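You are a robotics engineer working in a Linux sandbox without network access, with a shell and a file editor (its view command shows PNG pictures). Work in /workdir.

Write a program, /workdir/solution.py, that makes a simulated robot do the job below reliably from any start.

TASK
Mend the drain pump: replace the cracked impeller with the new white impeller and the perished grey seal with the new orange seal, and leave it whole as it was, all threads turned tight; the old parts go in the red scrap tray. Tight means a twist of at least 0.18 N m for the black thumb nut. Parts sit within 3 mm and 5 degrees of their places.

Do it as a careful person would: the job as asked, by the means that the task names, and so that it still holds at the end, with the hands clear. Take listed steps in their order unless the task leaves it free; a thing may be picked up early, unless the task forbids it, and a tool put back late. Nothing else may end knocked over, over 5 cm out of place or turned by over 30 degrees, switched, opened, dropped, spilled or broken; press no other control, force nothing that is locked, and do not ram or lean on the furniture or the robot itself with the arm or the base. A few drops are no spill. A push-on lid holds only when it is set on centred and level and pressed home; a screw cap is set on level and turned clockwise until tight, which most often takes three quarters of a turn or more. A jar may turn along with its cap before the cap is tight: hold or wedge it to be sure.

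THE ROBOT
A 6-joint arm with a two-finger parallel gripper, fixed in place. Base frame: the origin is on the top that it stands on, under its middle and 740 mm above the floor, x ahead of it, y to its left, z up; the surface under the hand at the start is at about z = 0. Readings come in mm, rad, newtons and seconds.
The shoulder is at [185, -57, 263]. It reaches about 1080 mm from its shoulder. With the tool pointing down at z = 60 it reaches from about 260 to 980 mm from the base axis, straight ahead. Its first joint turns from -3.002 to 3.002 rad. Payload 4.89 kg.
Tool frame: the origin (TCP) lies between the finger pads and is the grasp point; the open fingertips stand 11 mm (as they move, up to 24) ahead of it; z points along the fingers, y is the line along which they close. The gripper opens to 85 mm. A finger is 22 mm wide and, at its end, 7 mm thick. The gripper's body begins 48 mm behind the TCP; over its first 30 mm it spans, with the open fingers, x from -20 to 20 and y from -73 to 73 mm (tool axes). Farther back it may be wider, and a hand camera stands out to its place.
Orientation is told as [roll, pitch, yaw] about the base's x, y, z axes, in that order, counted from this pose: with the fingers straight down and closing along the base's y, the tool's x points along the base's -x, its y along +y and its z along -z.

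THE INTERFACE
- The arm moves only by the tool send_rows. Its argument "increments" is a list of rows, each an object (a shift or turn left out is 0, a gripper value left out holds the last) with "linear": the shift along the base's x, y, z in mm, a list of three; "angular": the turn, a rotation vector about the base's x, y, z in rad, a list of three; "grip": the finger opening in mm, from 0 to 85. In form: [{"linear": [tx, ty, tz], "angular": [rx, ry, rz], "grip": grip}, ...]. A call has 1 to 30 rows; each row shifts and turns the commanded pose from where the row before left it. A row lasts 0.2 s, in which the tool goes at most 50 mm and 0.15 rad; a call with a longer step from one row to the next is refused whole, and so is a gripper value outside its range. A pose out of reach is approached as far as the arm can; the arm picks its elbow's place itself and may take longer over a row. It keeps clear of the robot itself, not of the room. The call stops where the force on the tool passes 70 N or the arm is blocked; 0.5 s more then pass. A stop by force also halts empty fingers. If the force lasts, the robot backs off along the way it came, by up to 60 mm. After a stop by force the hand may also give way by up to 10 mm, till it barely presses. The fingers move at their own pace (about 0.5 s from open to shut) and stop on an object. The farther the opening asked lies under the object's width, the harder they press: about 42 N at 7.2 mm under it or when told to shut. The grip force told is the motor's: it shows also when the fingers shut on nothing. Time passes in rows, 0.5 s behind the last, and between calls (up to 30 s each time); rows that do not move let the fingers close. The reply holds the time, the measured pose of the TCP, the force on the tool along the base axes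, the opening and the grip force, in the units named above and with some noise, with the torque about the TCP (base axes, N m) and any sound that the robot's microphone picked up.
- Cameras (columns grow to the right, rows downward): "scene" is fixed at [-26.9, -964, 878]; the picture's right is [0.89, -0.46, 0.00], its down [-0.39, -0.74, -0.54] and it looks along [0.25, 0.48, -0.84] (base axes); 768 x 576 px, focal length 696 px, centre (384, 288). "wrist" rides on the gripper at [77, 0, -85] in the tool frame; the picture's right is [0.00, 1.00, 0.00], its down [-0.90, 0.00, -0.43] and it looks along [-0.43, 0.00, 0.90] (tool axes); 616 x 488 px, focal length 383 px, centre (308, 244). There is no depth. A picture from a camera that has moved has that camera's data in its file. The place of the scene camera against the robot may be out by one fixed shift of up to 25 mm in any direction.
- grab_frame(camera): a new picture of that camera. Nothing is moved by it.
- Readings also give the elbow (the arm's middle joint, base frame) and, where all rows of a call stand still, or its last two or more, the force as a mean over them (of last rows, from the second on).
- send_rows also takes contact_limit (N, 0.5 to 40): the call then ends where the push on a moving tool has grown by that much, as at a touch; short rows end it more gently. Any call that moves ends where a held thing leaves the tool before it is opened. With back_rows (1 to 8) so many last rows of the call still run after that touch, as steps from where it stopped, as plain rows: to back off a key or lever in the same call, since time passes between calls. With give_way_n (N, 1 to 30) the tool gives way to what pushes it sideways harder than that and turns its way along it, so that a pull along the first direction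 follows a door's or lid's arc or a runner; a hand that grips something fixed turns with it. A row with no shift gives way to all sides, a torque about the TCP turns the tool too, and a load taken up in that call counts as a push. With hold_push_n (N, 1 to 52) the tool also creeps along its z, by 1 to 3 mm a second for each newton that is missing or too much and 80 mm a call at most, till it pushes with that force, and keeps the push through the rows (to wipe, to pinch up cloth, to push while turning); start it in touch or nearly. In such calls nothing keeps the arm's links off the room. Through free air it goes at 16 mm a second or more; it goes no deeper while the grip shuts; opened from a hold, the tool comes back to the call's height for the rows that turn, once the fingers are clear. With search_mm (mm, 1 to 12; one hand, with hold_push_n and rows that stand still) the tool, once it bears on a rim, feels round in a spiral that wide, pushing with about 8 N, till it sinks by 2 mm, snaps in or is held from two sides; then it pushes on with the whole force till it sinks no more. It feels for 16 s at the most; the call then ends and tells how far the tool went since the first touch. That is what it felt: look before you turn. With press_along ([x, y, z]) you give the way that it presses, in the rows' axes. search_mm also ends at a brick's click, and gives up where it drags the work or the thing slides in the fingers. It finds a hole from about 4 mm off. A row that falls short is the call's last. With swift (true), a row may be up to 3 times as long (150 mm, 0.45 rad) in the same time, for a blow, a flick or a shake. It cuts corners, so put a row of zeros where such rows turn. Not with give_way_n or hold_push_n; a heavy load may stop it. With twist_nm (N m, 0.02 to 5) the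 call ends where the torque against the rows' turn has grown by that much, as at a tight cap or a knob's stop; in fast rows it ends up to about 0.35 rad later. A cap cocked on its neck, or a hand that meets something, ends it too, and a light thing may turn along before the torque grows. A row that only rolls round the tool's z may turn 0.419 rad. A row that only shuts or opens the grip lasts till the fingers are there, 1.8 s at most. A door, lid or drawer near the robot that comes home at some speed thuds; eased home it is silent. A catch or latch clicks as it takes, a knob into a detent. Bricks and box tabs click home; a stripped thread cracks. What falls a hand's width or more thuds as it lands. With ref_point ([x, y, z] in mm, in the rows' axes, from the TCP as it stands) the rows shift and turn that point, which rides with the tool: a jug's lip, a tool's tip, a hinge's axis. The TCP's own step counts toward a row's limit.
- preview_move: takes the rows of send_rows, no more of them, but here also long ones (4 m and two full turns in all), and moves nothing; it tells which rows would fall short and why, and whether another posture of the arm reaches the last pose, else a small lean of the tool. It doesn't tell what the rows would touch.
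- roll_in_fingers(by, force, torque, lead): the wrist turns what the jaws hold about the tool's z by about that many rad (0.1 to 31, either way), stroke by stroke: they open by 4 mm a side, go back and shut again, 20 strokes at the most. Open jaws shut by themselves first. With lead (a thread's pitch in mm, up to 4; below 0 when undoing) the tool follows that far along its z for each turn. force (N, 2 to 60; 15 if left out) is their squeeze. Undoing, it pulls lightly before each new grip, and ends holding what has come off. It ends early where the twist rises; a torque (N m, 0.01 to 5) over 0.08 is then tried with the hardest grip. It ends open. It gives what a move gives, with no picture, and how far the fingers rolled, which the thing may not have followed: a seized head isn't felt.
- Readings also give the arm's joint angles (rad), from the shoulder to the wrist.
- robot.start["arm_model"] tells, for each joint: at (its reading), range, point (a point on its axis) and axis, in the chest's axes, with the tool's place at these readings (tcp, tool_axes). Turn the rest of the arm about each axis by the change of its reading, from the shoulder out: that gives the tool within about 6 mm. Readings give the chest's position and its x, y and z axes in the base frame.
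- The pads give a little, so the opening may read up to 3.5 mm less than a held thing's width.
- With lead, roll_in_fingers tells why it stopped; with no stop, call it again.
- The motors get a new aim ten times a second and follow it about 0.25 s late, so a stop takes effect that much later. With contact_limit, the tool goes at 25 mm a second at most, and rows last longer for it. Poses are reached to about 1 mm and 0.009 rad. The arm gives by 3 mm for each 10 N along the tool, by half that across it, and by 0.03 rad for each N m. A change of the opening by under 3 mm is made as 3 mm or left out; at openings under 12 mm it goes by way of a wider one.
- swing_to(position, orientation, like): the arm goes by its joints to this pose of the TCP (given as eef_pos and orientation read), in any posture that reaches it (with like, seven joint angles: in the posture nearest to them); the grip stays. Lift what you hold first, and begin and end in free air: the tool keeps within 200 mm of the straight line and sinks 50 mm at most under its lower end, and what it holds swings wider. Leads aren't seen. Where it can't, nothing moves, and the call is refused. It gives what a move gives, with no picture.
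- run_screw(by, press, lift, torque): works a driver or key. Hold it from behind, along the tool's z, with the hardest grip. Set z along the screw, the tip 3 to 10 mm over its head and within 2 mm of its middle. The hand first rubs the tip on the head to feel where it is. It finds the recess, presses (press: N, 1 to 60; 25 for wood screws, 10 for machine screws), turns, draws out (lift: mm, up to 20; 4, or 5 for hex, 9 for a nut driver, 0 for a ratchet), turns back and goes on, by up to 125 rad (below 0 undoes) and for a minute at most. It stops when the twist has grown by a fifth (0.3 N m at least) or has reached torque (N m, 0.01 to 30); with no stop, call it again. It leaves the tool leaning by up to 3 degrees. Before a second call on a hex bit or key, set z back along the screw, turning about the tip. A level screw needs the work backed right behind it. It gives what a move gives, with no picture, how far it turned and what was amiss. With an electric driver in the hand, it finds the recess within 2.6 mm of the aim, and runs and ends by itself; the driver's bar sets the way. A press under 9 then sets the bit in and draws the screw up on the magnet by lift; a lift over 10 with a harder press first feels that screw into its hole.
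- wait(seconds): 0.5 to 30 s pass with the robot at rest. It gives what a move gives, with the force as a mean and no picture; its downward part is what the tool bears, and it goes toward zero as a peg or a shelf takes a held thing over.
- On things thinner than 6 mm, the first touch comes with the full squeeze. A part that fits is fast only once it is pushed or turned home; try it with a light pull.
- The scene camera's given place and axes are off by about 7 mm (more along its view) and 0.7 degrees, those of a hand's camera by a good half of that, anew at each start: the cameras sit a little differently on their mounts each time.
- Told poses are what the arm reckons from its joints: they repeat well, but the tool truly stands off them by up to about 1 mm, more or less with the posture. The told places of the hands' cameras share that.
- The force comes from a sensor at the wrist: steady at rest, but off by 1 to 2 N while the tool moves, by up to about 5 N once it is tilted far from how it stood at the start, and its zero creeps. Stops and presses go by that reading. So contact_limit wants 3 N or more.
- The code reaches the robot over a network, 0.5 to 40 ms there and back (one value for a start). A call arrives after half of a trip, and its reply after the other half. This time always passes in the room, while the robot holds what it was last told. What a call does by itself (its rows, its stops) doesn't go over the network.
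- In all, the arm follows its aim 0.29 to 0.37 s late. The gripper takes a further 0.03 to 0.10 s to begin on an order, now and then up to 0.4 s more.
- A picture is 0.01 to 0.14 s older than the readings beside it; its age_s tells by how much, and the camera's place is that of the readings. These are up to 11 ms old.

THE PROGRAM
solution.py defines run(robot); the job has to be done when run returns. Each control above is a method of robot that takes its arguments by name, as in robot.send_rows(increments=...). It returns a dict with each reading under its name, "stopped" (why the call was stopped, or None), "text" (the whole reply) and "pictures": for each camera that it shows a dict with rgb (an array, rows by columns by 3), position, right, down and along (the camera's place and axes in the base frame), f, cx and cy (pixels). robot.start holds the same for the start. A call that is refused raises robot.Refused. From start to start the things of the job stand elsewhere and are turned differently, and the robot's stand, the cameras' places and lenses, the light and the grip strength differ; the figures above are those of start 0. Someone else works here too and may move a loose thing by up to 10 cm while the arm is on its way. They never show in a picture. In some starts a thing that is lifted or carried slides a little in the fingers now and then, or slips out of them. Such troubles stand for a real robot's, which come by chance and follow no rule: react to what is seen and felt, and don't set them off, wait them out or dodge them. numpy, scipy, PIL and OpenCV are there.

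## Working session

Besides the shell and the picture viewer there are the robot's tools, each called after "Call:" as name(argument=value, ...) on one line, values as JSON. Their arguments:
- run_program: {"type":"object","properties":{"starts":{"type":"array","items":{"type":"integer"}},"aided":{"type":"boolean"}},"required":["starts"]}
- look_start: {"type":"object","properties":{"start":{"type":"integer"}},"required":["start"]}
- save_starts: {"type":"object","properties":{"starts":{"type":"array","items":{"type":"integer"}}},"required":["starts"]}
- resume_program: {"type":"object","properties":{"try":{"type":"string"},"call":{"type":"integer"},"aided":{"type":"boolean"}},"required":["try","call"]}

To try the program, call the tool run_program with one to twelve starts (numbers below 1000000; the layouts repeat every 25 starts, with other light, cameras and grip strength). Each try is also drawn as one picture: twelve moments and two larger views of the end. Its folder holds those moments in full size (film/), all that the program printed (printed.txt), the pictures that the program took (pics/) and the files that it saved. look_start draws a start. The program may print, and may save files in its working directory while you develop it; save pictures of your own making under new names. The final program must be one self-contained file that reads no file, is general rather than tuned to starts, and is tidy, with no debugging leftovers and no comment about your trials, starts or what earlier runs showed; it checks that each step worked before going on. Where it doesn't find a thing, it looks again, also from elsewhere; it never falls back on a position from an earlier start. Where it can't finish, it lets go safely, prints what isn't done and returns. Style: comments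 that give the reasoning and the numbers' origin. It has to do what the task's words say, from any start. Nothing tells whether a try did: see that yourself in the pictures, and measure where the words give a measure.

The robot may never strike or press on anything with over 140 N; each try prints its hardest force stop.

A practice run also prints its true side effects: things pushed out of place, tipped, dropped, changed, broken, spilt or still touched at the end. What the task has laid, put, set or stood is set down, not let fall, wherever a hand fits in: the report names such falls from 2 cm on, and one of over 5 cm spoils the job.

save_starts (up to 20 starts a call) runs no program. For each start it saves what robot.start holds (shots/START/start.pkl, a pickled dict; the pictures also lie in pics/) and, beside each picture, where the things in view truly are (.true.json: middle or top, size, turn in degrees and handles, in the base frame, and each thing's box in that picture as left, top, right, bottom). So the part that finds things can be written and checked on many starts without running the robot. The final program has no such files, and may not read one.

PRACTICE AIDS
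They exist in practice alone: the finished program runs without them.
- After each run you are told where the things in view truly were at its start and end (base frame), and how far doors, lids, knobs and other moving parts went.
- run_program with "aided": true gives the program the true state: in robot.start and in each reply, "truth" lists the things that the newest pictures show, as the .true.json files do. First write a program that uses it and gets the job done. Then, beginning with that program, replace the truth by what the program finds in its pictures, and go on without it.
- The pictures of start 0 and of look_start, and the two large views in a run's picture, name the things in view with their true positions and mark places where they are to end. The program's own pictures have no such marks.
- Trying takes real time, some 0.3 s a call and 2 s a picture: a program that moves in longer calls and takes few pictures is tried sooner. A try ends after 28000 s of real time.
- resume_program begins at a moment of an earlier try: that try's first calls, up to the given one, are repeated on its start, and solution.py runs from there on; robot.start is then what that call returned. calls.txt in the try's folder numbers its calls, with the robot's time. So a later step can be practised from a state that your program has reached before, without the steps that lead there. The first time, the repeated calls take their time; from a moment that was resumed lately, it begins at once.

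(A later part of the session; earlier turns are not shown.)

```bash
cd /workdir; ls; wc -l src/*.py; cat dev/build.sh; cat src/g_job.py
```

```text
dev
pics
runs
shots
solution.py
src
start0
   99 src/a_head.py
  300 src/b_fit.py
   60 src/c_models.py
  308 src/d_search.py
  217 src/e_arm.py
  355 src/f_cell.py
  484 src/g_job.py
 1823 total
#!/bin/bash
# build.sh [final|extra.py]
cd /workdir
if [ "$1" = final ]; then cat src/*.py > solution.py; else cat src/*.py $1 dev/trace.py > solution.py; fi
python3 -m pyflakes solution.py 2>/dev/null; python3 -c "import runpy,os; os.chdir('/tmp'); runpy.run_path('/workdir/solution.py')"; wc -l solution.py


PITCHES = (-0.62, 1.05)  # near the ground; beyond the first the camera is too low, beyond the second the wrist
STANDOFF = 35.0  # from here the camera sees a part whole, and the fingertips are clear of it


class Handling(Cell):
    """Takes parts up and sets them down, wherever and however they lie."""

    def __init__(self, robot):
        super().__init__(robot)
        self.scrap = [self.old_impeller, self.old_seal]
        self.tried = []  # the poses chosen so far in this step

    def room_for(self, tools, grasp, scene, own=None):
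        """The first of these poses at which the hand touches nothing, and the gap it leaves to other things."""
        for tool in tools:
            middles, radii = self.arm.balls(tool, grasp.opening, grasp.width)
            # A fingertip's corner stands 1.5 mm out of its ball.
            if np.min(middles[:, 2] - radii - self.ground.height(middles, radii - 2)) < 2.5:
                continue
            if own and np.min(own.gaps(middles) - radii) < 0.5:
                continue
            # The hand comes down from above, and then goes along its fingers.
            back = -STANDOFF * tool.R[:, 2]
            way = middles + np.array([0 * back, back / 4, back / 2, back, back + 30 * UP, back + 60 * UP])[:, None]
            gap = np.min(scene.gaps(way.reshape(-1, 3)).reshape(len(way), -1) - radii)
            # The leaflet leans back by half its height; the chart has its foot up to two cells too near.
            beside = 0.9 * (self.ground.chart.at(self.ground.free, middles) + 8 + 0.5 * middles[:, 2])
            gap = min(gap, np.min(np.maximum(beside, middles[:, 2] - LEAFLET) - radii))
            if gap > 1:
                return tool, min(gap, 15)
        return None, 0

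    def best(self, options, margin=np.zeros(6)):
        """Of (cost, pose, ...) options, the cheapest that is in reach even when shifted by the margin."""
        def cost(option):
            own, tool = option[:2]
            again = sum(np.linalg.norm(tool.p - old.p) < 30 and tool.angle_to(old) < 0.4 for old in self.tried)
            return own + 0.5 * abs(self.arm.roll_at(tool) - self.arm.roll) + 15 * again

        for option in sorted(options, key=cost):
            tool = option[1]
            off_stops = abs(self.arm.roll_at(tool)) < ROLL - 0.3 * tool.lean
            if off_stops and self.arm.reaches(tool.moved(margin), self.clear()):
                self.tried.append(tool)
                return option[1:]
        return None

    def grasp_options(self, part):
        """The ways to take a loose part. The hand should lean little, and be able to stand the part upright."""
        scene, own = self.scene(part), Shape().plus(part.shape, part.pose)
        for rank, grasp in enumerate(part.grasps):
            for yaw, pitch in itertools.product(grasp.yaws, np.arange(-20, 22) * 0.15):
                aim = part.pose * grasp.tool(yaw, pitch)
                if aim.lean > PITCHES[1]:
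                    continue
                # Where the fingers have no room, they may grip higher up or off their middle.
                tools = (aim.raised(up) * Pose([off, 0, 0]) for off in (0, -6, 6) for up in np.arange(0, 11, 1.5))
                biting = (tool for tool in tools if grasp.bite(tool.inverse() * part.pose) > 1.5)
                tool, gap = self.room_for(biting, grasp, scene, own)
                if tool:
                    cost = 40 * tool.lean + np.linalg.norm(tool.p - aim.p) + 10 * rank - gap
                    if part not in self.scrap:
                        cost += 80 * abs(pitch - np.clip(pitch, *PITCHES))
                        cost += 30 * (not self.fits_on(part, grasp, tool.inverse() * part.pose))
                    yield cost, tool, grasp

    def fits_on(self, part, grasp, held):
        """Whether a part held so can go on the pump. The chamber goes on one way round only."""
        tool = self.seat(part) * held.inverse()
        right_way = part is not self.chamber or abs(self.arm.roll_at(tool)) < ROLL
        return grasp is part.grasps[0] and tool.lean < 0.25 and right_way

    def pick_up(self, part):
        choice = self.best(self.grasp_options(part))
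        if not choice:
            raise Lost(part, "the hand can't get at the")
        tool, grasp = choice
        on_part = part.pose.inverse() * tool
        self.line_up(part, lambda: (part.pose * on_part).ahead(-STANDOFF), grasp.opening)
        self.close_on(part, grasp, part.pose * on_part, part.pose)

    def close_on(self, part, grasp, tool, pose):
        """From just short of a part: in, shut, check by the width that it is held, and lift it."""
        arm = self.arm
        if arm.lower(tool, up=-tool.R[:, 2]):
            raise Mishap(f'the fingers met something beside the {part.name}')
        # Not all the way at once: fingers that miss would drag along whatever stands beside the part.
        for opening in (max(0, grasp.width - 6), 0):
            arm.grip(opening, 1)
            if abs(arm.opening - grasp.width) > 2.5:
                arm.grip(grasp.opening)
                raise Lost(part, 'the fingers missed the')
        self.lift(part, grasp, pose)

    def lift(self, part, grasp, pose):
        """Draws the part in the fingers straight up, till it is clear of all that guided it."""
        arm, before = self.arm, (part.where, part.pose)
        self.grasp, self.held = grasp, arm.tool.inverse() * pose
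        self.held.p[1] -= self.held(grasp.level * UP)[1] + grasp.aside  # the pads centre it
        self.record(part, 'hand')
        self.look()
        if arm.feel(arm.tool.p[2] + 25, 40, 2.5):
            self.let_go(*before)
            raise Lost(part, 'something holds back the')

    def let_go(self, where, pose=None):
        arm = self.arm
        arm.ease()
        self.record(self.load, where, pose)
        arm.grip(self.grasp.opening - 2)
        arm.creep(arm.tool.ahead(-STANDOFF), 10, 10)

    def laying_options(self, place):
        """The ways to bring the load down on a place, as nearly upright as the hand can turn it."""
        part, scene, square = self.load, self.scene(None), self.held.inverse()
        corners = part.shape.corners
        pitch = math.atan2(self.held.R[0, 2], -self.held.R[2, 2])
        for yaw, share in itertools.product(AROUND, (1, 0.8, 0.5, 0)):
            tip = share * np.clip(pitch, *PITCHES) - pitch
            axes = turn(yaw * UP) @ turn(tip * square.R[:, 1])
            x, y, _ = place - axes @ (part.top / 2 * UP)
            aim = Pose([x, y, place[2] + corners[:, 2].min() - (corners @ axes[2]).min()], axes) * square
            tool, gap = self.room_for((aim.raised(up) for up in np.arange(0, 11, 2)), self.grasp, scene)
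            if tool:
                yield 40 * tool.lean + (45 if part in self.scrap else 80) * abs(tip) + tool.p[2] - aim.p[2] - gap, tool

    def set_down(self, pose, where):
        """Lowers the load till it rests, at about this pose; opens, and looks how it has come to lie."""
        arm, part, goal = self.arm, self.load, pose * self.held.inverse()
        # A part that hangs askew swings level before it is felt.
        if not (arm.lower(goal.raised(2.5), 3) or arm.feel(goal.p[2] - 28)) or arm.tool.p[2] > goal.p[2] + 10:
            raise Mishap(f"the {part.name} didn't come to rest where it should")
        self.let_go(where, pose)
        if pose.tilt > 0.05 or not self.follow(part, self.look()):
            self.locate(part)

    def free_places(self):
        """Places that are bare and level and leave room round the load, the nearest to the pump first."""
        chart, need = self.ground.chart, 75 if self.load is self.chamber else 30
        gap = np.minimum(self.ground.bare - need, self.ground.room - 90)
        for shape, pose in self.bodies(None):
            gap = np.minimum(gap, -chart.depth(chart.hull(pose(shape.corners))) - need - 40)
        reach = chart.away(self.arm.hub)
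        # The hand moves most freely at middling reach, and well ahead of the mast behind the arm.
        cramped = np.max([400 - reach, reach - 750, self.arm.hub[0] + 50 - chart.xy[..., 0], 0 * reach], 0)
        cost = chart.away(self.pump.pose.p) + 10 * np.maximum(0, -gap) + 3 * cramped + 1e4 * (reach < 340)
        for tool in self.tried:
            cost += 300 * (chart.away(tool.p) < 50)
        return [np.r_[xy, self.ground.height(xy)] for xy in chart.peaks(-cost, -1e4, 40, 30)]

    def park(self):
        """Sets the load down on a free place, to be fetched later."""
        for place in self.free_places():
            # It should stay in reach if it ends up a little nearer to the robot.
            choice = self.best(sorted(self.laying_options(place), key=lambda o: o[0])[:8],
                               np.r_[25 * unit(self.arm.hub - place[:2]), -15, 0, 0, 0])
            if choice:
                pose = choice[0] * self.held
                self.arm.travel(choice[0].raised(25), self.clear())
                self.look()
                return self.set_down(pose, 'loose')
        raise Mishap(f'there is no place in reach for the {self.load.name}')

    def lay_in_tray(self, along):
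        """Lays the load in the tray, this far along it."""
        choice = self.best(self.laying_options(self.tray.pose([along, 0, TRAY_FLOOR])))
        if not choice:
            raise Mishap('the scrap tray is out of reach')
        in_tray = self.tray.pose.inverse() * choice[0] * self.held
        self.line_up(self.tray, lambda: (self.tray.pose * in_tray * self.held.inverse()).ahead(-120))
        self.arm.creep((self.tray.pose * in_tray * self.held.inverse()).ahead(-50), 5, 10)
        self.set_down(self.tray.pose * in_tray, 'tray')

    def fetch(self, part):
        """Gets a part into the hand so that it can go on. One that has tipped is stood up first, in stages."""
        for _ in range(6):
            if part.where == 'loose':
                self.pick_up(part)
            if self.fits_on(part, self.grasp, self.held):
                return
            self.park()
        raise Mishap(f"the {part.name} doesn't stay upright")


STROKE = 2 * ROLL  # what the wrist turns in one go


class Job(Handling):
    """The repair, step by step."""

    def over_pump(self, poses, across=False):
        """Of these poses the one whose fingers stay clear of the studs, with the least wrist roll."""
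        def cost(tool):
            off_line = abs(math.sin(tool.yaw - self.pump.pose.yaw - across * PI / 2))
            roll = self.arm.roll_at(tool)
            # Of two that are as good the nearer wins, or the hand would swing to and fro between them.
            return 10 * off_line + abs(roll) + 0.1 * abs(roll - self.arm.roll) + 100 * (abs(roll) > 3)
        return min(poses, key=cost)

    def over_shaft(self, z):
        return self.over_pump(hand(self.pump.pose.p, z, self.pump.pose.yaw + half) for half in (0, PI))

    def grasp_at(self, part, pose):
        grasp = part.grasps[0]
        return self.over_pump((pose * grasp.tool(yaw) for yaw in grasp.yaws), part is self.chamber)

    def view_of(self, part):
        """A close picture of the chamber or the impeller on the pump."""
        return self.line_up(self.pump, lambda: self.grasp_at(part, self.seat(part)).raised(40), part.grasps[0].opening)

    def askew(self, part, pose):
        """Whether a part on the pump is turned from its place by over 3.5 degrees, of the 5 allowed."""
        return part.period > 0 and abs(wrap(pose.yaw - self.pump.pose.yaw, part.period)) > math.radians(3.5)

    # The nuts

    def at_nut(self, nut, roll, risen):
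        return self.arm.rolled(self.seat(nut).p, EAR + risen + nut.grasps[0].tool(0).p[2], roll)

    def reach_nut(self, nut, roll):
        """Brings the open fingers round a nut on its stud. Gives how high over the ear it stands."""
        view = self.line_up(self.pump, lambda: self.at_nut(nut, roll, STANDOFF), nut.grasps[0].opening)
        risen = np.clip(self.on_seat(nut, view).p[2] - EAR, 0, THREAD)
        if self.arm.lower(self.at_nut(nut, roll, risen)):
            raise Mishap(f'the fingers met something beside the {nut.name}')
        return risen

    def regrip(self, nut, roll, risen, hard=False):
        """Opens, rolls the wrist back and takes the nut anew."""
        arm, grasp = self.arm, nut.grasps[0]
        if arm.opening < grasp.width + 5:
            arm.grip(grasp.opening - 3)
        if abs(arm.roll - roll) > 0.1:
            arm.spin(arm.roll - roll)
        arm.settle(self.at_nut(nut, roll, risen))
        arm.grip(0 if hard else grasp.width - 2.3)
        if abs(arm.opening - grasp.width) > 1.8:
            raise Lost(nut, 'the fingers missed the')

    def threaded(self):
        """A light pull on the nut in the fingers: tells whether its thread holds it."""
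        holds = self.arm.feel(self.arm.tool.p[2] + 5, 4, 1.0)
        if holds:
            self.arm.ease()
        return holds

    def unscrew(self, nut):
        arm, risen = self.arm, self.reach_nut(nut, ROLL)
        for stroke in range(14):
            self.regrip(nut, ROLL, risen, hard=stroke == 0)
            arm.spin(STROKE, LEAD)
            risen = min(THREAD, risen + LEAD * STROKE / (2 * PI))
            held = arm.tool.inverse() * self.seat(nut).raised(risen)
            if risen == THREAD and not self.threaded():
                arm.grip(0)
                return self.lift(nut, nut.grasps[0], arm.tool * held)
        raise Mishap(f"the {nut.name} doesn't come off its stud")

    def run_down(self, nut):
        """Starts a nut on its thread and runs it down to just short of the chamber's ear."""
        arm, risen, caught = self.arm, self.reach_nut(nut, -ROLL), False
        for _ in range(12):
            self.regrip(nut, -ROLL, risen)
            if not caught:
                arm.send([{'linear': [0, 0, -1]}])  # 3 N, for the thread to take
            free = arm.spin(-STROKE, LEAD, twist_nm=0.15)
            caught = caught or self.threaded()
            if not caught:
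                arm.feel(arm.tool.p[2] - 8)
                continue
            risen -= LEAD * STROKE / (2 * PI)
            if risen < 1 or not free:
                return arm.grip(nut.grasps[0].opening)
        raise Mishap(f"the {nut.name}'s thread doesn't take")

    def wrench(self, nut, twist, step):
        """Turns a nut on, by so many rad in each row, till it resists with this twist."""
        arm = self.arm
        self.reach_nut(nut, -ROLL)
        for _ in range(8):
            zero = arm.twist
            self.regrip(nut, -ROLL, -1, hard=True)
            arm.send([STILL] * 10)  # most of the twist that comes with the grip dies away in 2 s
            arm.spin(-30 * step, LEAD, step, twist_nm=twist + max(0, arm.twist - zero))
            resists = 'torque' in arm.stopped
            arm.grip(nut.grasps[0].opening)
            if resists:
                return
        raise Mishap(f'the {nut.name} turns on and on')

    def tighten(self):
        """Turn about, as one nut alone would lever the chamber up.

        0.3 N m is well over the 0.18 asked for, and well under the 0.55 at which the pads slip.
        """
        for twist, step in ((0.15, 0.15), (0.25, 0.04), (0.3, 0.04)):
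            for nut in self.nuts:
                self.wrench(nut, twist, step)

    # Taking the pump apart

    def lift_off(self, part):
        """Takes the chamber or the impeller from its seat."""
        pose = self.on_seat(part, self.view_of(part))
        pose = pose.at_height(part.seat.p[2] + np.clip(pose.p[2] - part.seat.p[2], 0, part.proud))
        self.close_on(part, part.grasps[0], self.grasp_at(part, pose), pose)

    def pull_seal(self, seal):
        """Seated, the seal leaves no wall to take: it is first drawn up by its outside."""
        arm, grasp = self.arm, seal.grasps[0]
        for squeeze in (50, 48, 45, None):
            pose = self.on_seat(seal, self.line_up(self.pump, lambda: self.over_shaft(145), 68))
            if pose.p[2] > FLANGE + 5.5:
                break
            if squeeze is None or arm.lower(self.over_shaft(FLANGE + 1.5 + tip_ahead(56))):
                raise Mishap(f"the {seal.name} doesn't come up")
            arm.grip(squeeze, 1)
            top = arm.tool.p[2] + FLANGE + seal.proud - 0.5 - pose.p[2]
            for _ in range(12):
                if arm.tool.p[2] > top - 0.5:
                    break
                arm.send([{'linear': [0, 0, min(2.5, top - arm.tool.p[2] + 0.3)]}, STILL, STILL])
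            arm.ease()
            arm.grip(68)
        tool = self.grasp_at(seal, upright(pose.p, pose.p[2], self.pump.pose.yaw))
        arm.go(tool.at_height(arm.tool.p[2]), grasp.opening)
        self.close_on(seal, grasp, tool, pose)

    def take_off(self, part):
        if part in self.nuts:
            self.unscrew(part)
        elif part is self.old_seal:
            self.pull_seal(part)
        else:
            self.lift_off(part)

    # Putting it together

    def insert(self, part, meets):
        """Lowers the load onto its seat and lets go. It could first catch with its origin at this height."""
        arm, rests = self.arm, part.seat.p[2] + part.proud
        turns = np.arange(0, 2 * PI - 0.1, part.period or PI / 12)

        def goal(z):
            seats = (self.seat(part).at_height(z).moved([0, 0, 0, 0, 0, angle]) for angle in turns)
            return self.over_pump(seat * self.held.inverse() for seat in seats)

        def sunk():
            return (arm.tool * self.held).p[2] < rests + 3

        for attempt in range(4):
            self.line_up(self.pump, lambda: goal(meets + 14))
            if not arm.lower(goal(meets + 2), 3):
                arm.feel(goal(rests - 4).p[2], step=1.2)
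            if not sunk() and attempt > 0:
                arm.send([STILL] * 5, hold_push_n=8, search_mm=3)
            if sunk():
                if part is self.chamber:
                    arm.press(10)
                return self.let_go('pump')
            arm.go(goal(meets + 14))
        self.park()  # it may sit otherwise than it seems to, so it is taken anew
        raise Mishap(f"the {part.name} doesn't go onto its place")

    def press_home(self, part, opening):
        """Pushes a part home with the fingertips, and checks by their height that it went."""
        arm, home = self.arm, part.seat.p[2] + part.top + tip_ahead(opening)
        self.on_seat(part, self.line_up(self.pump, lambda: self.over_shaft(home + STANDOFF), opening))
        if not arm.lower(self.over_shaft(home + 10), 4):
            arm.feel(home - 3, 6)
        arm.press(47)  # push fits take 45 N at the most
        proud = arm.tool.p[2] - home
        arm.go(self.over_shaft(home + 40))
        if abs(proud) > 2:
            raise Lost(part, "pressing doesn't seat the")

    # The plan

    def put_aside(self, part):
        if part.where == 'pump':
            self.take_off(part)
        elif part.where == 'loose':
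            self.pick_up(part)  # it fell, and may lie in the way
        self.park()

    def discard(self, part):
        if part.where == 'pump':
            self.take_off(part)
        elif part.where == 'loose':
            self.pick_up(part)
        if part.where == 'hand':
            self.lay_in_tray(28 if part is self.old_seal else -38)
        if part.where != 'tray':
            raise Mishap(f"the {part.name} didn't stay in the tray")

    def put_on(self, part):
        if part.where != 'pump':
            self.fetch(part)
            self.insert(part, {self.new_seal: BOSS, self.new_impeller: SHAFT, self.chamber: 115}.get(part, STUD_TOP))
        # A part may roll in the fingers at the last, and the chamber also sinks with its ears beside the studs.
        if part.period and self.askew(part, self.on_seat(part, self.view_of(part))):
            self.lift_off(part)
            raise Mishap(f'the {part.name} went on askew')
        if part in self.nuts:
            self.run_down(part)
        elif part is not self.chamber:
            self.press_home(part, 42 if part is self.new_seal else 0)

    def inspect(self):
        """A last close look: the chamber and both nuts must be down on their seats."""
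        view = self.view_of(self.chamber)
        for part in [self.chamber] + self.nuts:
            pose = self.on_seat(part, view)
            if abs(pose.p[2] - part.seat.p[2]) > 3 or self.askew(part, pose):
                raise Unfinished(f"the {part.name} doesn't sit as it should")

    def steps(self):
        yield 'find the pump and the new parts', self.calibrate, ()
        for part in self.nuts + [self.chamber]:
            yield f'take off the {part.name}', self.put_aside, (part,)
        for part in self.scrap:
            yield f'lay the {part.name} in the tray', self.discard, (part,)
        for part in [self.new_seal, self.new_impeller, self.chamber] + self.nuts:
            yield f'fit the {part.name}', self.put_on, (part,)
        yield 'tighten the nuts', self.tighten, ()
        yield 'check the pump', self.inspect, ()

    def withdraw(self):
        """Frees the hand from whatever it touches, and lifts it clear."""
        if not self.load:
            self.arm.grip(min(85, self.arm.opening + 6))
        self.arm.rise(self.clear())

    def recover(self, trouble):
        self.withdraw()
        if isinstance(trouble, Lost):
            (self.locate if trouble.thing in self.parts else self.search)(trouble.thing)
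        elif self.ground:
            self.survey()

    def persist(self, step, args):
        """Does a step. After a mishap it looks how things stand, and goes on from there."""
        self.tried, trouble = [], None
        for _ in range(8):
            try:
                if trouble:
                    self.recover(trouble)
                return step(*args)
            except Dropped:
                trouble = Lost(self.load, 'the fingers lost the')
                self.record(self.load, 'loose', self.arm.tool * self.held)
            except Mishap as mishap:
                trouble = mishap
            print(f'Mishap: {trouble}.')
        raise Unfinished(trouble)

    def leave(self):
        """Sets down what the hand still holds, on a free place or else right where it is, and clears off."""
        with contextlib.suppress(Mishap, Unfinished):
            if self.load:
                self.park()
        with contextlib.suppress(Mishap):
            if self.load:
                self.arm.feel(0, 5, 5)
                self.let_go('loose')
        self.load, self.arm.carrying = None, False
        with contextlib.suppress(Mishap):
            self.withdraw()
            self.arm.rise(300)


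def run(robot):
    job = Job(robot)
    steps = list(job.steps())
    try:
        while steps:
            job.persist(*steps[0][1:])
            del steps[0]
        print('The pump is mended.')
    except Unfinished as trouble:
        print(f'Stopped: {trouble}. Not done: ' + '; '.join(step[0] for step in steps) + '.')
    job.leave()
```

```bash
cd /workdir; cat dev/x0.py; cat dev/x2.py; cat dev/trace.py
```

```text
class Spy:
    def __init__(s, r): s.r = r; s.start = r.start; s.Refused = r.Refused; s.last = r.start; s.start = dict(r.start, pictures=r.grab_frame(camera='wrist')['pictures'])
    def __getattr__(s, n):
        def call(**k):
            s.last = getattr(s.r, n)(**k); return s.last
        return call
def nuts(r, xy=None):
    v = [(t['centre'], t['yaw']) for t in r.last.get('truth', []) if 'nut' in t['name']]
    if xy is None: return v
    v = [q for q in v if math.dist(q[0][:2], xy[:2]) < 10]
    return (v[0][1], v[0][0][2]) if v else None
def cham(r): return [(t['centre'], t['yaw'], t['tilt']) for t in r.last.get('truth', []) if 'chamber' in t['name']]
def to_nut(arm, xy, roll, z=146):
    arm.grip(38)
    if np.linalg.norm(arm.tool.p[:2] - xy) > 5:
        arm.travel(arm.rolled(xy, z + 35, roll), 200); arm.lower(arm.rolled(xy, z, roll))
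    elif abs(arm.roll - roll) > 0.1: arm.spin(arm.roll - roll)
    arm.settle(arm.rolled(xy, z, roll)); arm.grip(0); arm.send([STILL] * 10)
def say(r, arm, xy, tag=''):
    print('%-10s roll %6.1f nut %s Tz %5.2f T %s F %s g%.1f %s' % (tag, math.degrees(arm.roll), nuts(r, xy), arm.twist, r.last['torque'][:2], np.round(arm.force, 1), arm.opening, (arm.stopped or '')[8:24]), cham(r))
def curve(r, arm, xy, step, n, top=0.45, tag=''):
    out = []
    for k in range(n):
        if abs(arm.roll - step) > 2.95: break
        arm.spin(step, 1.0, 0.06)
        q = nuts(r, xy); out.append('%s:%.2f' % (q and int(q[0]), arm.twist))
        if arm.twist > top: break
    print(tag, 'z', q and q[1], ' '.join(out), cham(r), flush=True)
    return arm.twist > top
def run(robot):
    cv2.setNumThreads(1)
    r = Spy(robot); job = Job(r); arm = job.arm
    job.persist(job.calibrate, ())
    for i, nut in enumerate(job.nuts):
        xy = job.seat(nut).p
        job.reach_nut(nut, 1.5); print('zero', arm.twist, nuts(r, xy))
        job.regrip(nut, 1.5, 0, hard=True); arm.send([STILL] * 10); print('gripped', arm.twist, nuts(r, xy))
        curve(r, arm, xy, 0.09, 20, tag='orig %d back' % i)
        curve(r, arm, xy, -0.09, 32, tag='orig %d fwd' % i)
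        arm.grip(38)
        job.persist(job.put_aside, (nut,))
    job.persist(job.put_aside, (job.chamber,))
    nut = job.nuts[0]; xy = job.seat(nut).p
    job.tried = []; job.fetch(nut); job.insert(nut, STUD_TOP); print('placed', nuts(r, xy))
    job.run_down(nut); print('run down', nuts(r, xy))
    for k in range(3):
        job.regrip(nut, -ROLL, -0.5 - 0.5 * k, hard=True); arm.send([STILL] * 10)
        if k == 0: arm.spin(-2.0, 1.0, 0.2)
        if curve(r, arm, xy, -0.09, 70, tag='bare fwd'): break
    curve(r, arm, xy, 0.09, 20, tag='bare back')
    arm.grip(38); arm.rise(220)


# ---- development tracing (not part of the final program) ----
import functools, pickle, time, traceback, os
cv2.setNumThreads(1)
_T0 = time.time(); _LOG = open('log.txt', 'a', buffering=1); _D = [0]; _N = [0]; _TRUTH = {}; _CLK = [0.0]; _JOB = [None]
def _f(x):
    if isinstance(x, Pose): return '<%.1f %.1f %.1f y%.3f l%.3f>' % (*x.p, x.yaw, min(x.lean, x.tilt) if x.lean < 1.1 or x.tilt < 1.1 else x.tilt) + ("v" if x.lean < 1.1 else "")
    if isinstance(x, Thing): return x.name
    if isinstance(x, (float, np.floating)): return '%.2f' % x
    if isinstance(x, np.ndarray): return str(np.round(x, 2).tolist()) if x.size < 8 else 'arr'
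    if isinstance(x, (tuple, list)): return '(' + ', '.join(_f(q) for q in x[:6]) + ')'
    if isinstance(x, (str, int, bool, np.bool_)) or x is None: return str(x)
    return type(x).__name__
def _log(*a): _LOG.write('%4d %6.1f w%4.0f ' % (_N[0], _CLK[0], time.time() - _T0) + ' ' * _D[0] + ' '.join(a) + '\n')
def _wrap(owner, name, enter=True):
    fn = owner[name] if isinstance(owner, dict) else getattr(owner, name)
    @functools.wraps(fn)
    def w(*a, **k):
        args = ' '.join(_f(q) for q in a if not isinstance(q, (Cell, Arm)) and not callable(q) or isinstance(q, Pose))
        if enter: _log('>', name, args)
        _D[0] += enter
        try: r = fn(*a, **k)
        except Exception as e:
            _D[0] -= enter; _log('!', name, repr(e)); raise
        _D[0] -= enter
        if not enter: _log('=', name, args, '->', _f(r))
        elif r is not None: _log('<', name, _f(r))
        return r
    owner.__setitem__(name, w) if isinstance(owner, dict) else setattr(owner, name, w)
class _Spy:
    def __init__(self, robot): self._r = robot; self.start = robot.start; self.Refused = robot.Refused
    def __getattr__(self, name):
        def call(**k):
            r = getattr(self._r, name)(**k); _N[0] += 1; _CLK[0] = r.get('clock', _CLK[0])
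            if name == 'grab_frame':
                j = _JOB[0]
                pickle.dump(dict(n=_N[0], camera=k['camera'], tool=(j.arm.tool.p, j.arm.tool.R), opening=j.arm.opening, fault=j.fault, gains=j.gains, truth=r.get('truth'), load=j.load and j.load.name, held=j.held and (j.held.p, j.held.R)), open('views.pkl', 'ab'))
                _log('. picture', k['camera'])
            elif name == 'preview_move': _log('. preview', str(r.get('would fall short', 'ok'))[:150])
            else:
                extra = {q: v for q, v in r.items() if q not in ('stopped', 'text', 'clock', 'eef_pos', 'orientation', 'contact_force', 'mean force', 'torque', 'grip_width', 'grip_force', 'joint angles', 'elbow', 'chest position', 'chest axes', 'truth', 'pictures', "joints allow a turn about the tool's z of") and not q.startswith('stopped')}
                _log('.', '%dr' % len(k.get('increments', ())), str(r['eef_pos']), str(r['orientation']), 'F' + str(r.get('mean force', r['contact_force'])), 'Tz%.2f g%.1f/%.0f j%.2f' % (r['torque'][2], r['grip_width'], r['grip_force'], r['joint angles'][6]), (r['stopped'] or '')[8:60], str({q: v for q, v in k.items() if q != 'increments'} or ''), str(extra or '')[:300])
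            seen = {}
            for t in r.get('truth') or []:
                seen.setdefault(t['name'], []).append((t.get('centre', t.get('top')), t.get('yaw'), t.get('tilt')))
            for q, v in seen.items():
                new = [x for x in v if x not in _TRUTH.get(q, [])]
                if new: _log('    TRUTH', q, str(new))
                _TRUTH[q] = v if len(v) > 1 or 'nut' not in q else (v + [x for x in _TRUTH.get(q, []) if x not in v])[:2]
            return r
        return call
for _c in (Job, Handling):
    for _n, _v in list(vars(_c).items()):
        if callable(_v) and _n not in ('over_pump', 'over_shaft', 'grasp_at', 'at_nut', '__init__', 'steps', 'persist', 'take_off', 'room_for', 'grasp_options', 'laying_options', 'fits_on'): _wrap(_c, _n)
for _n in ('find_pump', 'calibrate', 'spot', 'search', 'follow', 'line_up', 'check_load', 'record', 'survey', 'locate', 'found', 'on_seat'): _wrap(Cell, _n)
for _n in ('lower', 'feel', 'press', 'ease'): _wrap(Arm, _n)
_fit = fit
_wrap(globals(), 'fit', False); _wrap(globals(), 'sightings', False)
_through = Hunt.through
def _hunt(self, middles):
    global fit
    keep, fit = fit, _fit; t = time.process_time()
    try: r = _through(self, middles)
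    finally: fit = keep
    _log('= hunt', _f(self.pose), _f(self.merit), 'cpu %.0f' % (time.process_time() - t)); return r
Hunt.through = _hunt
_init = Cell.__init__
def _new(self, robot): _JOB[0] = self; _init(self, robot)
Cell.__init__ = _new
_run = run
def run(robot):
    try: _run(_Spy(robot))
    except Exception:
        _LOG.write(traceback.format_exc()); print(traceback.format_exc()[-600:])
    print('t %.0f wall %.0f cpu %.0f calls %d' % (_CLK[0], time.time() - _T0, time.process_time(), _N[0]))
```

```bash
cd /workdir; cat src/a_head.py src/c_models.py src/e_arm.py
```

```text
"""Mends the drain pump: a new impeller and a new seal go in, the old ones into the scrap tray.

The thumb nuts and the chamber are taken off and set aside, the worn parts are laid in the tray, the
new ones are pressed home, and the chamber is put back the same way round and screwed down.

Things are found by drawing the edges of simple models onto the wrist camera's pictures; the camera
itself is first calibrated on the pump. A thing is looked at again just before it is touched, and
each step is checked by a picture, the fingers' width, a height or a force. After a mishap the
program finds out how things stand now, and goes on from there.

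Units are mm, rad, N and N m; places are in the robot's base frame.
"""
import contextlib
import copy
import itertools
import math

import cv2
import numpy as np
from scipy.spatial.transform import Rotation

PI = math.pi
UP = np.array([0.0, 0.0, 1.0])
FLIP = np.diag([-1.0, 1.0, -1.0])  # the tool's axes at orientation [0, 0, 0]


def wrap(angle, period=2 * PI):
    return (angle + period / 2) % period - period / 2


def turn(vector):
    return Rotation.from_rotvec(vector).as_matrix()


def rotvec(axes):
    return Rotation.from_matrix(axes).as_rotvec()


def unit(v):
    return v / (np.linalg.norm(v, axis=-1, keepdims=True) + 1e-12)


class Pose:
    """A place and three axes (the columns of R)."""

    def __init__(self, p, R=np.eye(3)):
        self.p, self.R = np.array(p, float), R

    def __call__(self, points):
        return np.asarray(points, float) @ self.R.T + self.p

    def __mul__(self, other):
        return Pose(self(other.p), self.R @ other.R)

    def inverse(self):
        return Pose(-self.R.T @ self.p, self.R.T)

    def moved(self, step):
        """Shifted by step[:3] and turned on the spot by step[3:], in the outer axes."""
        return Pose(self.p + step[:3], turn(step[3:]) @ self.R)

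    def raised(self, dz):
        return Pose(self.p + dz * UP, self.R)

    def ahead(self, mm):
        """Shifted along its own z."""
        return Pose(self(mm * UP), self.R)

    def at_height(self, z):
        return self.raised(z - self.p[2])

    def angle_to(self, other):
        return np.linalg.norm(rotvec(other.R @ self.R.T))

    @property
    def yaw(self):
        return math.atan2(-self.R[0, 1], self.R[1, 1])

    @property
    def tilt(self):
        """A thing's angle from standing upright."""
        return math.acos(np.clip(self.R[2, 2], -1, 1))

    @property
    def lean(self):
        """The tool's angle from pointing straight down."""
        return PI - self.tilt


ORIGIN = Pose([0, 0, 0])


def upright(xy, z, yaw=0.0):
    return Pose([xy[0], xy[1], z], turn(yaw * UP))


def hand(xy, z, yaw, pitch=0.0):
    """The tool pointing down, pitched about the line along which it closes."""
    return Pose([xy[0], xy[1], z], turn(yaw * UP) @ turn([0, pitch, 0]) @ FLIP)


# The things as measured in the wrist camera's pictures, in mm. Each has its origin in the middle
# of its underside, save the motor, whose heights count from the table. The studs lie along the
# pump's x, the outlet points along its -y.
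BOARD, FLANGE, BOSS, SHAFT, EAR, STUD_TOP, STUD_X = 9.0, 75.0, 85.0, 104.0, 117.0, 131.0, 54.0
IMPELLER_SEAT, TRAY_FLOOR, LEAFLET = 88.0, 4.0, 270.0
THREAD = 6.0  # a nut rises by this much before its thread lets go
LEAD = 1.0  # and by this much in one turn

# What is round in the chamber and in an impeller; the search begins with that.
POT = Shape().rod(33.1, 0, 39.8).rod(15.1, 42, 69.8, rims=[69.8]).circle(12.2, 69.8)
HUB = Shape().rod(19.1, 0, 1.8).rod(7.55, 1.8, 22.7, rims=[22.7]).circle(6.3, 24.7)
NUT = Shape().rod(13.55, 7.3, 16.6).rod(8.35, 0.3, 7.3, rims=[0.3]).circle(3.1, 0).circle(3.1, 18)
SEAL = Shape().tube(23.3, 27.85, 1.6, 11.4)


def make_motor():
    shape = Shape().block(rectangle(-84.9, 84.9, -59.8, 59.8), BOARD, 23)
    half = [(68, -14), (68, 14), (22, 40), (-22, 40)]
    shape.block(half + [(-x, -y) for x, y in half], 70, 73.8)
    shape.solid(rectangle(-28, 28, -53, -20), 25, 62).solid(rectangle(-33, 33, -25, 25), 21, 70)
    shape.rod(22.7, FLANGE, 84.8, rims=[84.8]).solid(3 * compass(6), BOSS, SHAFT)
    for x in (-STUD_X, STUD_X):
        shape.rod(2.8, FLANGE, 129.5, Pose([x, 0, 0]), rims=[129.5])
    return shape


def make_chamber():
    shape = Shape().plus(POT)
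    for side in (-1, 1):
        ear = [(side * 34, -12), (side * 66.2, -12), (side * 66.2, 12), (side * 34, 12)]
        shape.solid(ear, 35, 41.8).circle(4.1, 41.8, Pose([side * STUD_X, 0, 0]))
        for z in (35, 41.8):
            for a, b in zip(ear, ear[1:]):
                shape.line([*a, z], [*b, z])
    outlet = Pose([0, 0, 24.8], turn([PI / 2, 0, 0]))
    return shape.rod(10.1, 33, 54, outlet, rims=[]).solid(11 * compass(24), 54, 59, outlet).circle(9.7, 60.1, outlet)


def make_impeller():
    shape, vane = HUB, Shape().solid(rectangle(7, 18.7, -1.2, 1.2), 2, 12.4)
    for y in (-1.2, 1.2):
        vane.line([7.5, y, 12.4], [18.7, y, 12.4]).line([18.7, y, 2.6], [18.7, y, 12.4])
    for k in range(4):
        shape = shape.plus(vane, upright((0, 0), 0, k * PI / 2))
    return shape


def make_tray():
    shape = Shape().solid(rectangle(-72, 72, -57, 57), 0, TRAY_FLOOR)
    for k, (along, out) in enumerate([(75, 60), (60, 75)] * 2):
        wall = Shape().solid(rectangle(-along, along, out - 2.4, out), 0, 27.1)
        for y in (out - 2.4, out):
            wall.line([13 - along, y, 27.1], [along - 13, y, 27.1])  # the corners are rounded
        shape = shape.plus(wall, upright((0, 0), 0, k * PI / 2))
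    return shape


MOTOR, CHAMBER, IMPELLER, TRAY = make_motor(), make_chamber(), make_impeller(), make_tray()


class Mishap(Exception):
    """A step went wrong in a way that a fresh look and another try may mend."""


class Dropped(Mishap):
    """What the hand carried has left it."""


STILL = {}  # a row that doesn't move
ROLL = 2.85  # the wrist rolls to 3.05 rad either way
WRIST = 242.0  # its middle lies this far behind the TCP
STIFFNESS = np.array([6.5, 6.5, 3.0])  # N per mm, with the tool pointing down


class Arm:
    """Moves in the base frame. Every move counts from the measured pose, so errors don't add up."""

    def __init__(self, robot):
        self.robot, start = robot, robot.start
        self.heard, self.carrying = '', False
        self.note(start)
        model = start['arm_model']
        self.hub = (start['chest position'] + np.array(model['point'][0]) @ start['chest axes'])[:2]
        # The wrist stands this far beside the plane in which the arm bends.
        self.side = abs(np.subtract(model['tcp'], model['point'][0]) @ model['axis'][1])
        self.mount = self.tool.inverse() * View(start['pictures']['wrist']).told

    def note(self, reply):
        self.tool = Pose(reply['eef_pos'], Rotation.from_euler('xyz', reply['orientation']).as_matrix() @ FLIP)
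        self.opening, self.roll = reply['grip_width'], reply['joint angles'][6]
        self.force, self.twist = np.array(reply.get('mean force', reply['contact_force'])), reply['torque'][2]
        self.heard += str(reply.get('heard', ''))
        self.stopped = reply['stopped'] or next((key for key in reply if 'out of reach' in key), '')

    def call(self, rows, **options):
        try:
            self.note(self.robot.send_rows(increments=rows, **options))
        except self.robot.Refused as refusal:
            raise Mishap(f'a move was refused ({refusal})') from None

    def send(self, rows, **options):
        """Runs the rows and tells whether they all ran."""
        for first in range(0, len(rows), 30):
            self.call(rows[first:first + 30], **options)
            stopped = self.stopped
            if self.carrying and 'left the tool' in stopped:
                self.call([STILL] * 3)  # emptied fingers shut in this time
            if self.carrying and self.opening < 3:
                raise Dropped('the part slipped from the fingers')
            if stopped:
                return False
        return True

    # The arm's build

    def heading(self, tool):
        """The first joint's angle at this pose."""
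        x, y = tool.ahead(-WRIST).p[:2] - self.hub
        return math.atan2(y, x) - math.asin(min(1.0, self.side / math.hypot(x, y)))

    def hinge(self, tool):
        """The axis about which shoulder and elbow bend at this pose."""
        return turn(self.heading(tool) * UP)[:, 1]

    def roll_at(self, tool):
        x, y, _ = self.hinge(tool) @ tool.R
        return math.atan2(x, y)

    def rolled(self, xy, z, roll, pitch=0.0):
        """The pose at this place in which the wrist has about this roll."""
        return hand(xy, z, self.heading(hand(xy, z, 0)) - roll, pitch)

    def balls(self, tool, opening, width):
        """Middles and radii of balls that fill the hand and the wrist, for fingers that shut on this width."""
        pad, tip = opening / 2, tip_ahead(width)
        finger = [(x, pad + 3.5, tip - back, 3.5) for x in (-7.5, 0, 7.5) for back in (3.5, 10.5, 17.5)]
        finger += [(x, pad + 8, tip - 28, 10) for x in (-3, 3)] + [(0, pad + 12, tip - 50, 16), (0, 52, -42, 21)]
        body = [(0, 0, -back, r) for back, r in ((68, 20), (95, 42), (140, 42), (190, 50), (WRIST, 55))]
        camera = [(82, 0, -92, 28)]
        balls = np.array(finger + [(x, -y, z, r) for x, y, z, r in finger] + body + camera)
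        # The joint before the wrist lies 100 mm from it, and the forearm ends beside that.
        hinge = self.hinge(tool)
        joint = tool.ahead(-WRIST).p + 100 * unit(np.cross(hinge, tool.R[:, 2]))
        return np.vstack([tool(balls[:, :3]), joint, joint - self.side * hinge]), np.r_[balls[:, 3], 55, 55]

    # Moves

    def path(self, start, goal, step=45.0, angle=0.14):
        """Rows that go round the robot, and turn the way that keeps the wrist off its stops."""
        def polar(pose):
            x, y = pose.p[:2] - self.hub
            lean = rotvec(turn(-pose.yaw * UP) @ pose.R @ FLIP)
            return np.r_[math.hypot(x, y), math.atan2(y, x), pose.p[2], pose.yaw, lean]

        begin = polar(start)
        change = polar(goal) - begin
        change[1] = wrap(change[1])
        way_round = wrap(self.heading(goal) - self.heading(start)) - self.roll_at(goal) + self.roll_at(start)
        change[3] = way_round + wrap(change[3] - way_round)
        length = np.linalg.norm([change[0], change[1] * (begin[0] + max(0, change[0])), change[2]])
        count = max(1, math.ceil(max(length / step, (abs(change[3]) + np.linalg.norm(change[4:])) / angle)))
        rows, last = [], start
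        for share in np.arange(1, count + 1) / count:
            r, bearing, z, yaw, *lean = begin + share * change
            xy = self.hub + [r * math.cos(bearing), r * math.sin(bearing)]
            here = Pose([*xy, z], turn(yaw * UP) @ turn(lean) @ FLIP)
            rows.append({'linear': (here.p - last.p).tolist(), 'angular': rotvec(here.R @ last.R.T).tolist()})
            last = here
        return rows

    def reaches(self, goal, clear):
        over = goal.at_height(clear + 150 * goal.lean)
        rows = self.path(self.tool, over, 120, 0.6) + self.path(over, goal, 120)
        try:
            return 'would fall short' not in self.robot.preview_move(increments=rows)
        except self.robot.Refused:
            return False

    def go(self, goal, opening=None):
        """A move through free air, as far as the arm reaches. Tells whether it got there."""
        for _ in range(3):
            rows = self.path(self.tool, goal) + [STILL]
            if opening is not None:
                rows[0]['grip'] = opening
            if self.send(rows) or 'reach' in self.stopped:
                return not self.stopped
            # Fingertips that pressed on a part count as having held it; that stop is harmless.
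            if self.stopped and 'left the tool' not in self.stopped:
                break
        raise Mishap('the arm met something on its way')

    def cross(self, goal, opening):
        """A move high up. Where the direct way is barred, it goes upright and farther from the mast behind the arm."""
        if self.go(goal, opening):
            return
        for pose in (self.tool, goal):
            x, y = pose.p[:2] - self.hub
            xy = self.hub + turn(-0.1 * math.atan2(y, x) * UP)[:2, :2] @ (x, y)
            self.go(self.rolled(xy, pose.p[2], self.roll_at(pose)), opening)
        self.go(goal)

    def creep(self, goal, limit, step):
        """A slow move that ends at a touch. Tells whether it did."""
        self.send(self.path(self.tool, goal, step), contact_limit=limit)
        return 'force' in self.stopped

    def feel(self, z, limit=3.0, step=1.5):
        return self.creep(self.tool.at_height(z), limit, step)

    def rise(self, z):
        if self.tool.p[2] < z - 3:
            self.go(self.tool.at_height(z))

    def travel(self, goal, clear, opening=None):
        """Up to the clear height, across, and down by feel; a small correction is made where the hand is."""
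        def far():
            return np.linalg.norm((goal.p - self.tool.p)[:2]) > 12 or self.tool.angle_to(goal) > 0.2

        # A leaning hand swings its wrist wide and low.
        over, high = max(goal.p[2], clear + 150 * goal.lean), clear + 150 * max(goal.lean, self.tool.lean)
        if far() or over == goal.p[2]:
            self.rise(high)
            self.cross(goal.at_height(max(over, high)), opening)
            if high > over + 5:
                self.go(goal.at_height(over))
        elif opening is not None and abs(opening - self.opening) > 2:
            self.grip(opening)
        if goal.p[2] < over and (far() or self.creep(goal, 10, 10)):
            raise Mishap("the hand didn't get down to its place")

    def settle(self, goal):
        """A move ends up to 1 mm off its aim; a few small ones halve that."""
        for _ in range(3):
            if np.abs(goal.p - self.tool.p).max() < 0.5 and self.tool.angle_to(goal) < 0.012:
                return
            self.send(self.path(self.tool, goal))

    def lower(self, goal, limit=5.0, up=UP):
        """Comes down on the goal, mending its line on the way. Tells whether it touched.

        The joints' play depends on the way they last moved, so the corrections go downward too.
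        """
        for above in (8, 3, 0):
            if (self.tool.p - goal.p) @ up > above + 1 or above == 0:
                if self.creep(Pose(goal.p + above * up, goal.R), limit, 4 if above else 1.5):
                    return True
        return False

    def ease(self):
        """Gives way to what pushes on the hand, so that it doesn't jump when the fingers open."""
        for _ in range(3):
            self.send([STILL, STILL])
            if np.abs(self.force).max() < 2 + 5 * self.tool.lean:  # leaning puts the sensor off
                return
            self.send([{'linear': np.clip(0.9 * self.force / STIFFNESS, -15, 15).tolist()}])

    def grip(self, opening, rest=0):
        self.send([{'grip': opening}] + [STILL] * rest)

    def spin(self, angle, lead=0.0, step=0.41, **options):
        """Turns about the vertical, rising by lead for each turn anticlockwise."""
        count = max(1, math.ceil(abs(angle) / step))
        row = {'angular': [0, 0, angle / count], 'linear': [0, 0, lead * angle / count / (2 * PI)]}
        return self.send([row] * count, **options)

    def press(self, force):
        """Pushes down ever harder, till something snaps home or the force is reached."""
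        self.heard = ''
        for _ in range(30):
            if self.force[2] > force or 'snap' in self.heard:
                return
            # Pushed along the tool, the arm also leans sideways; that is taken out as it comes.
            shift = np.clip(0.7 * self.force / STIFFNESS, -1, 1)
            shift[2] = -np.clip((force + 2 - self.force[2]) / STIFFNESS[2], 0.7, 2.5)
            self.send([{'linear': shift.tolist()}, STILL, STILL])
```

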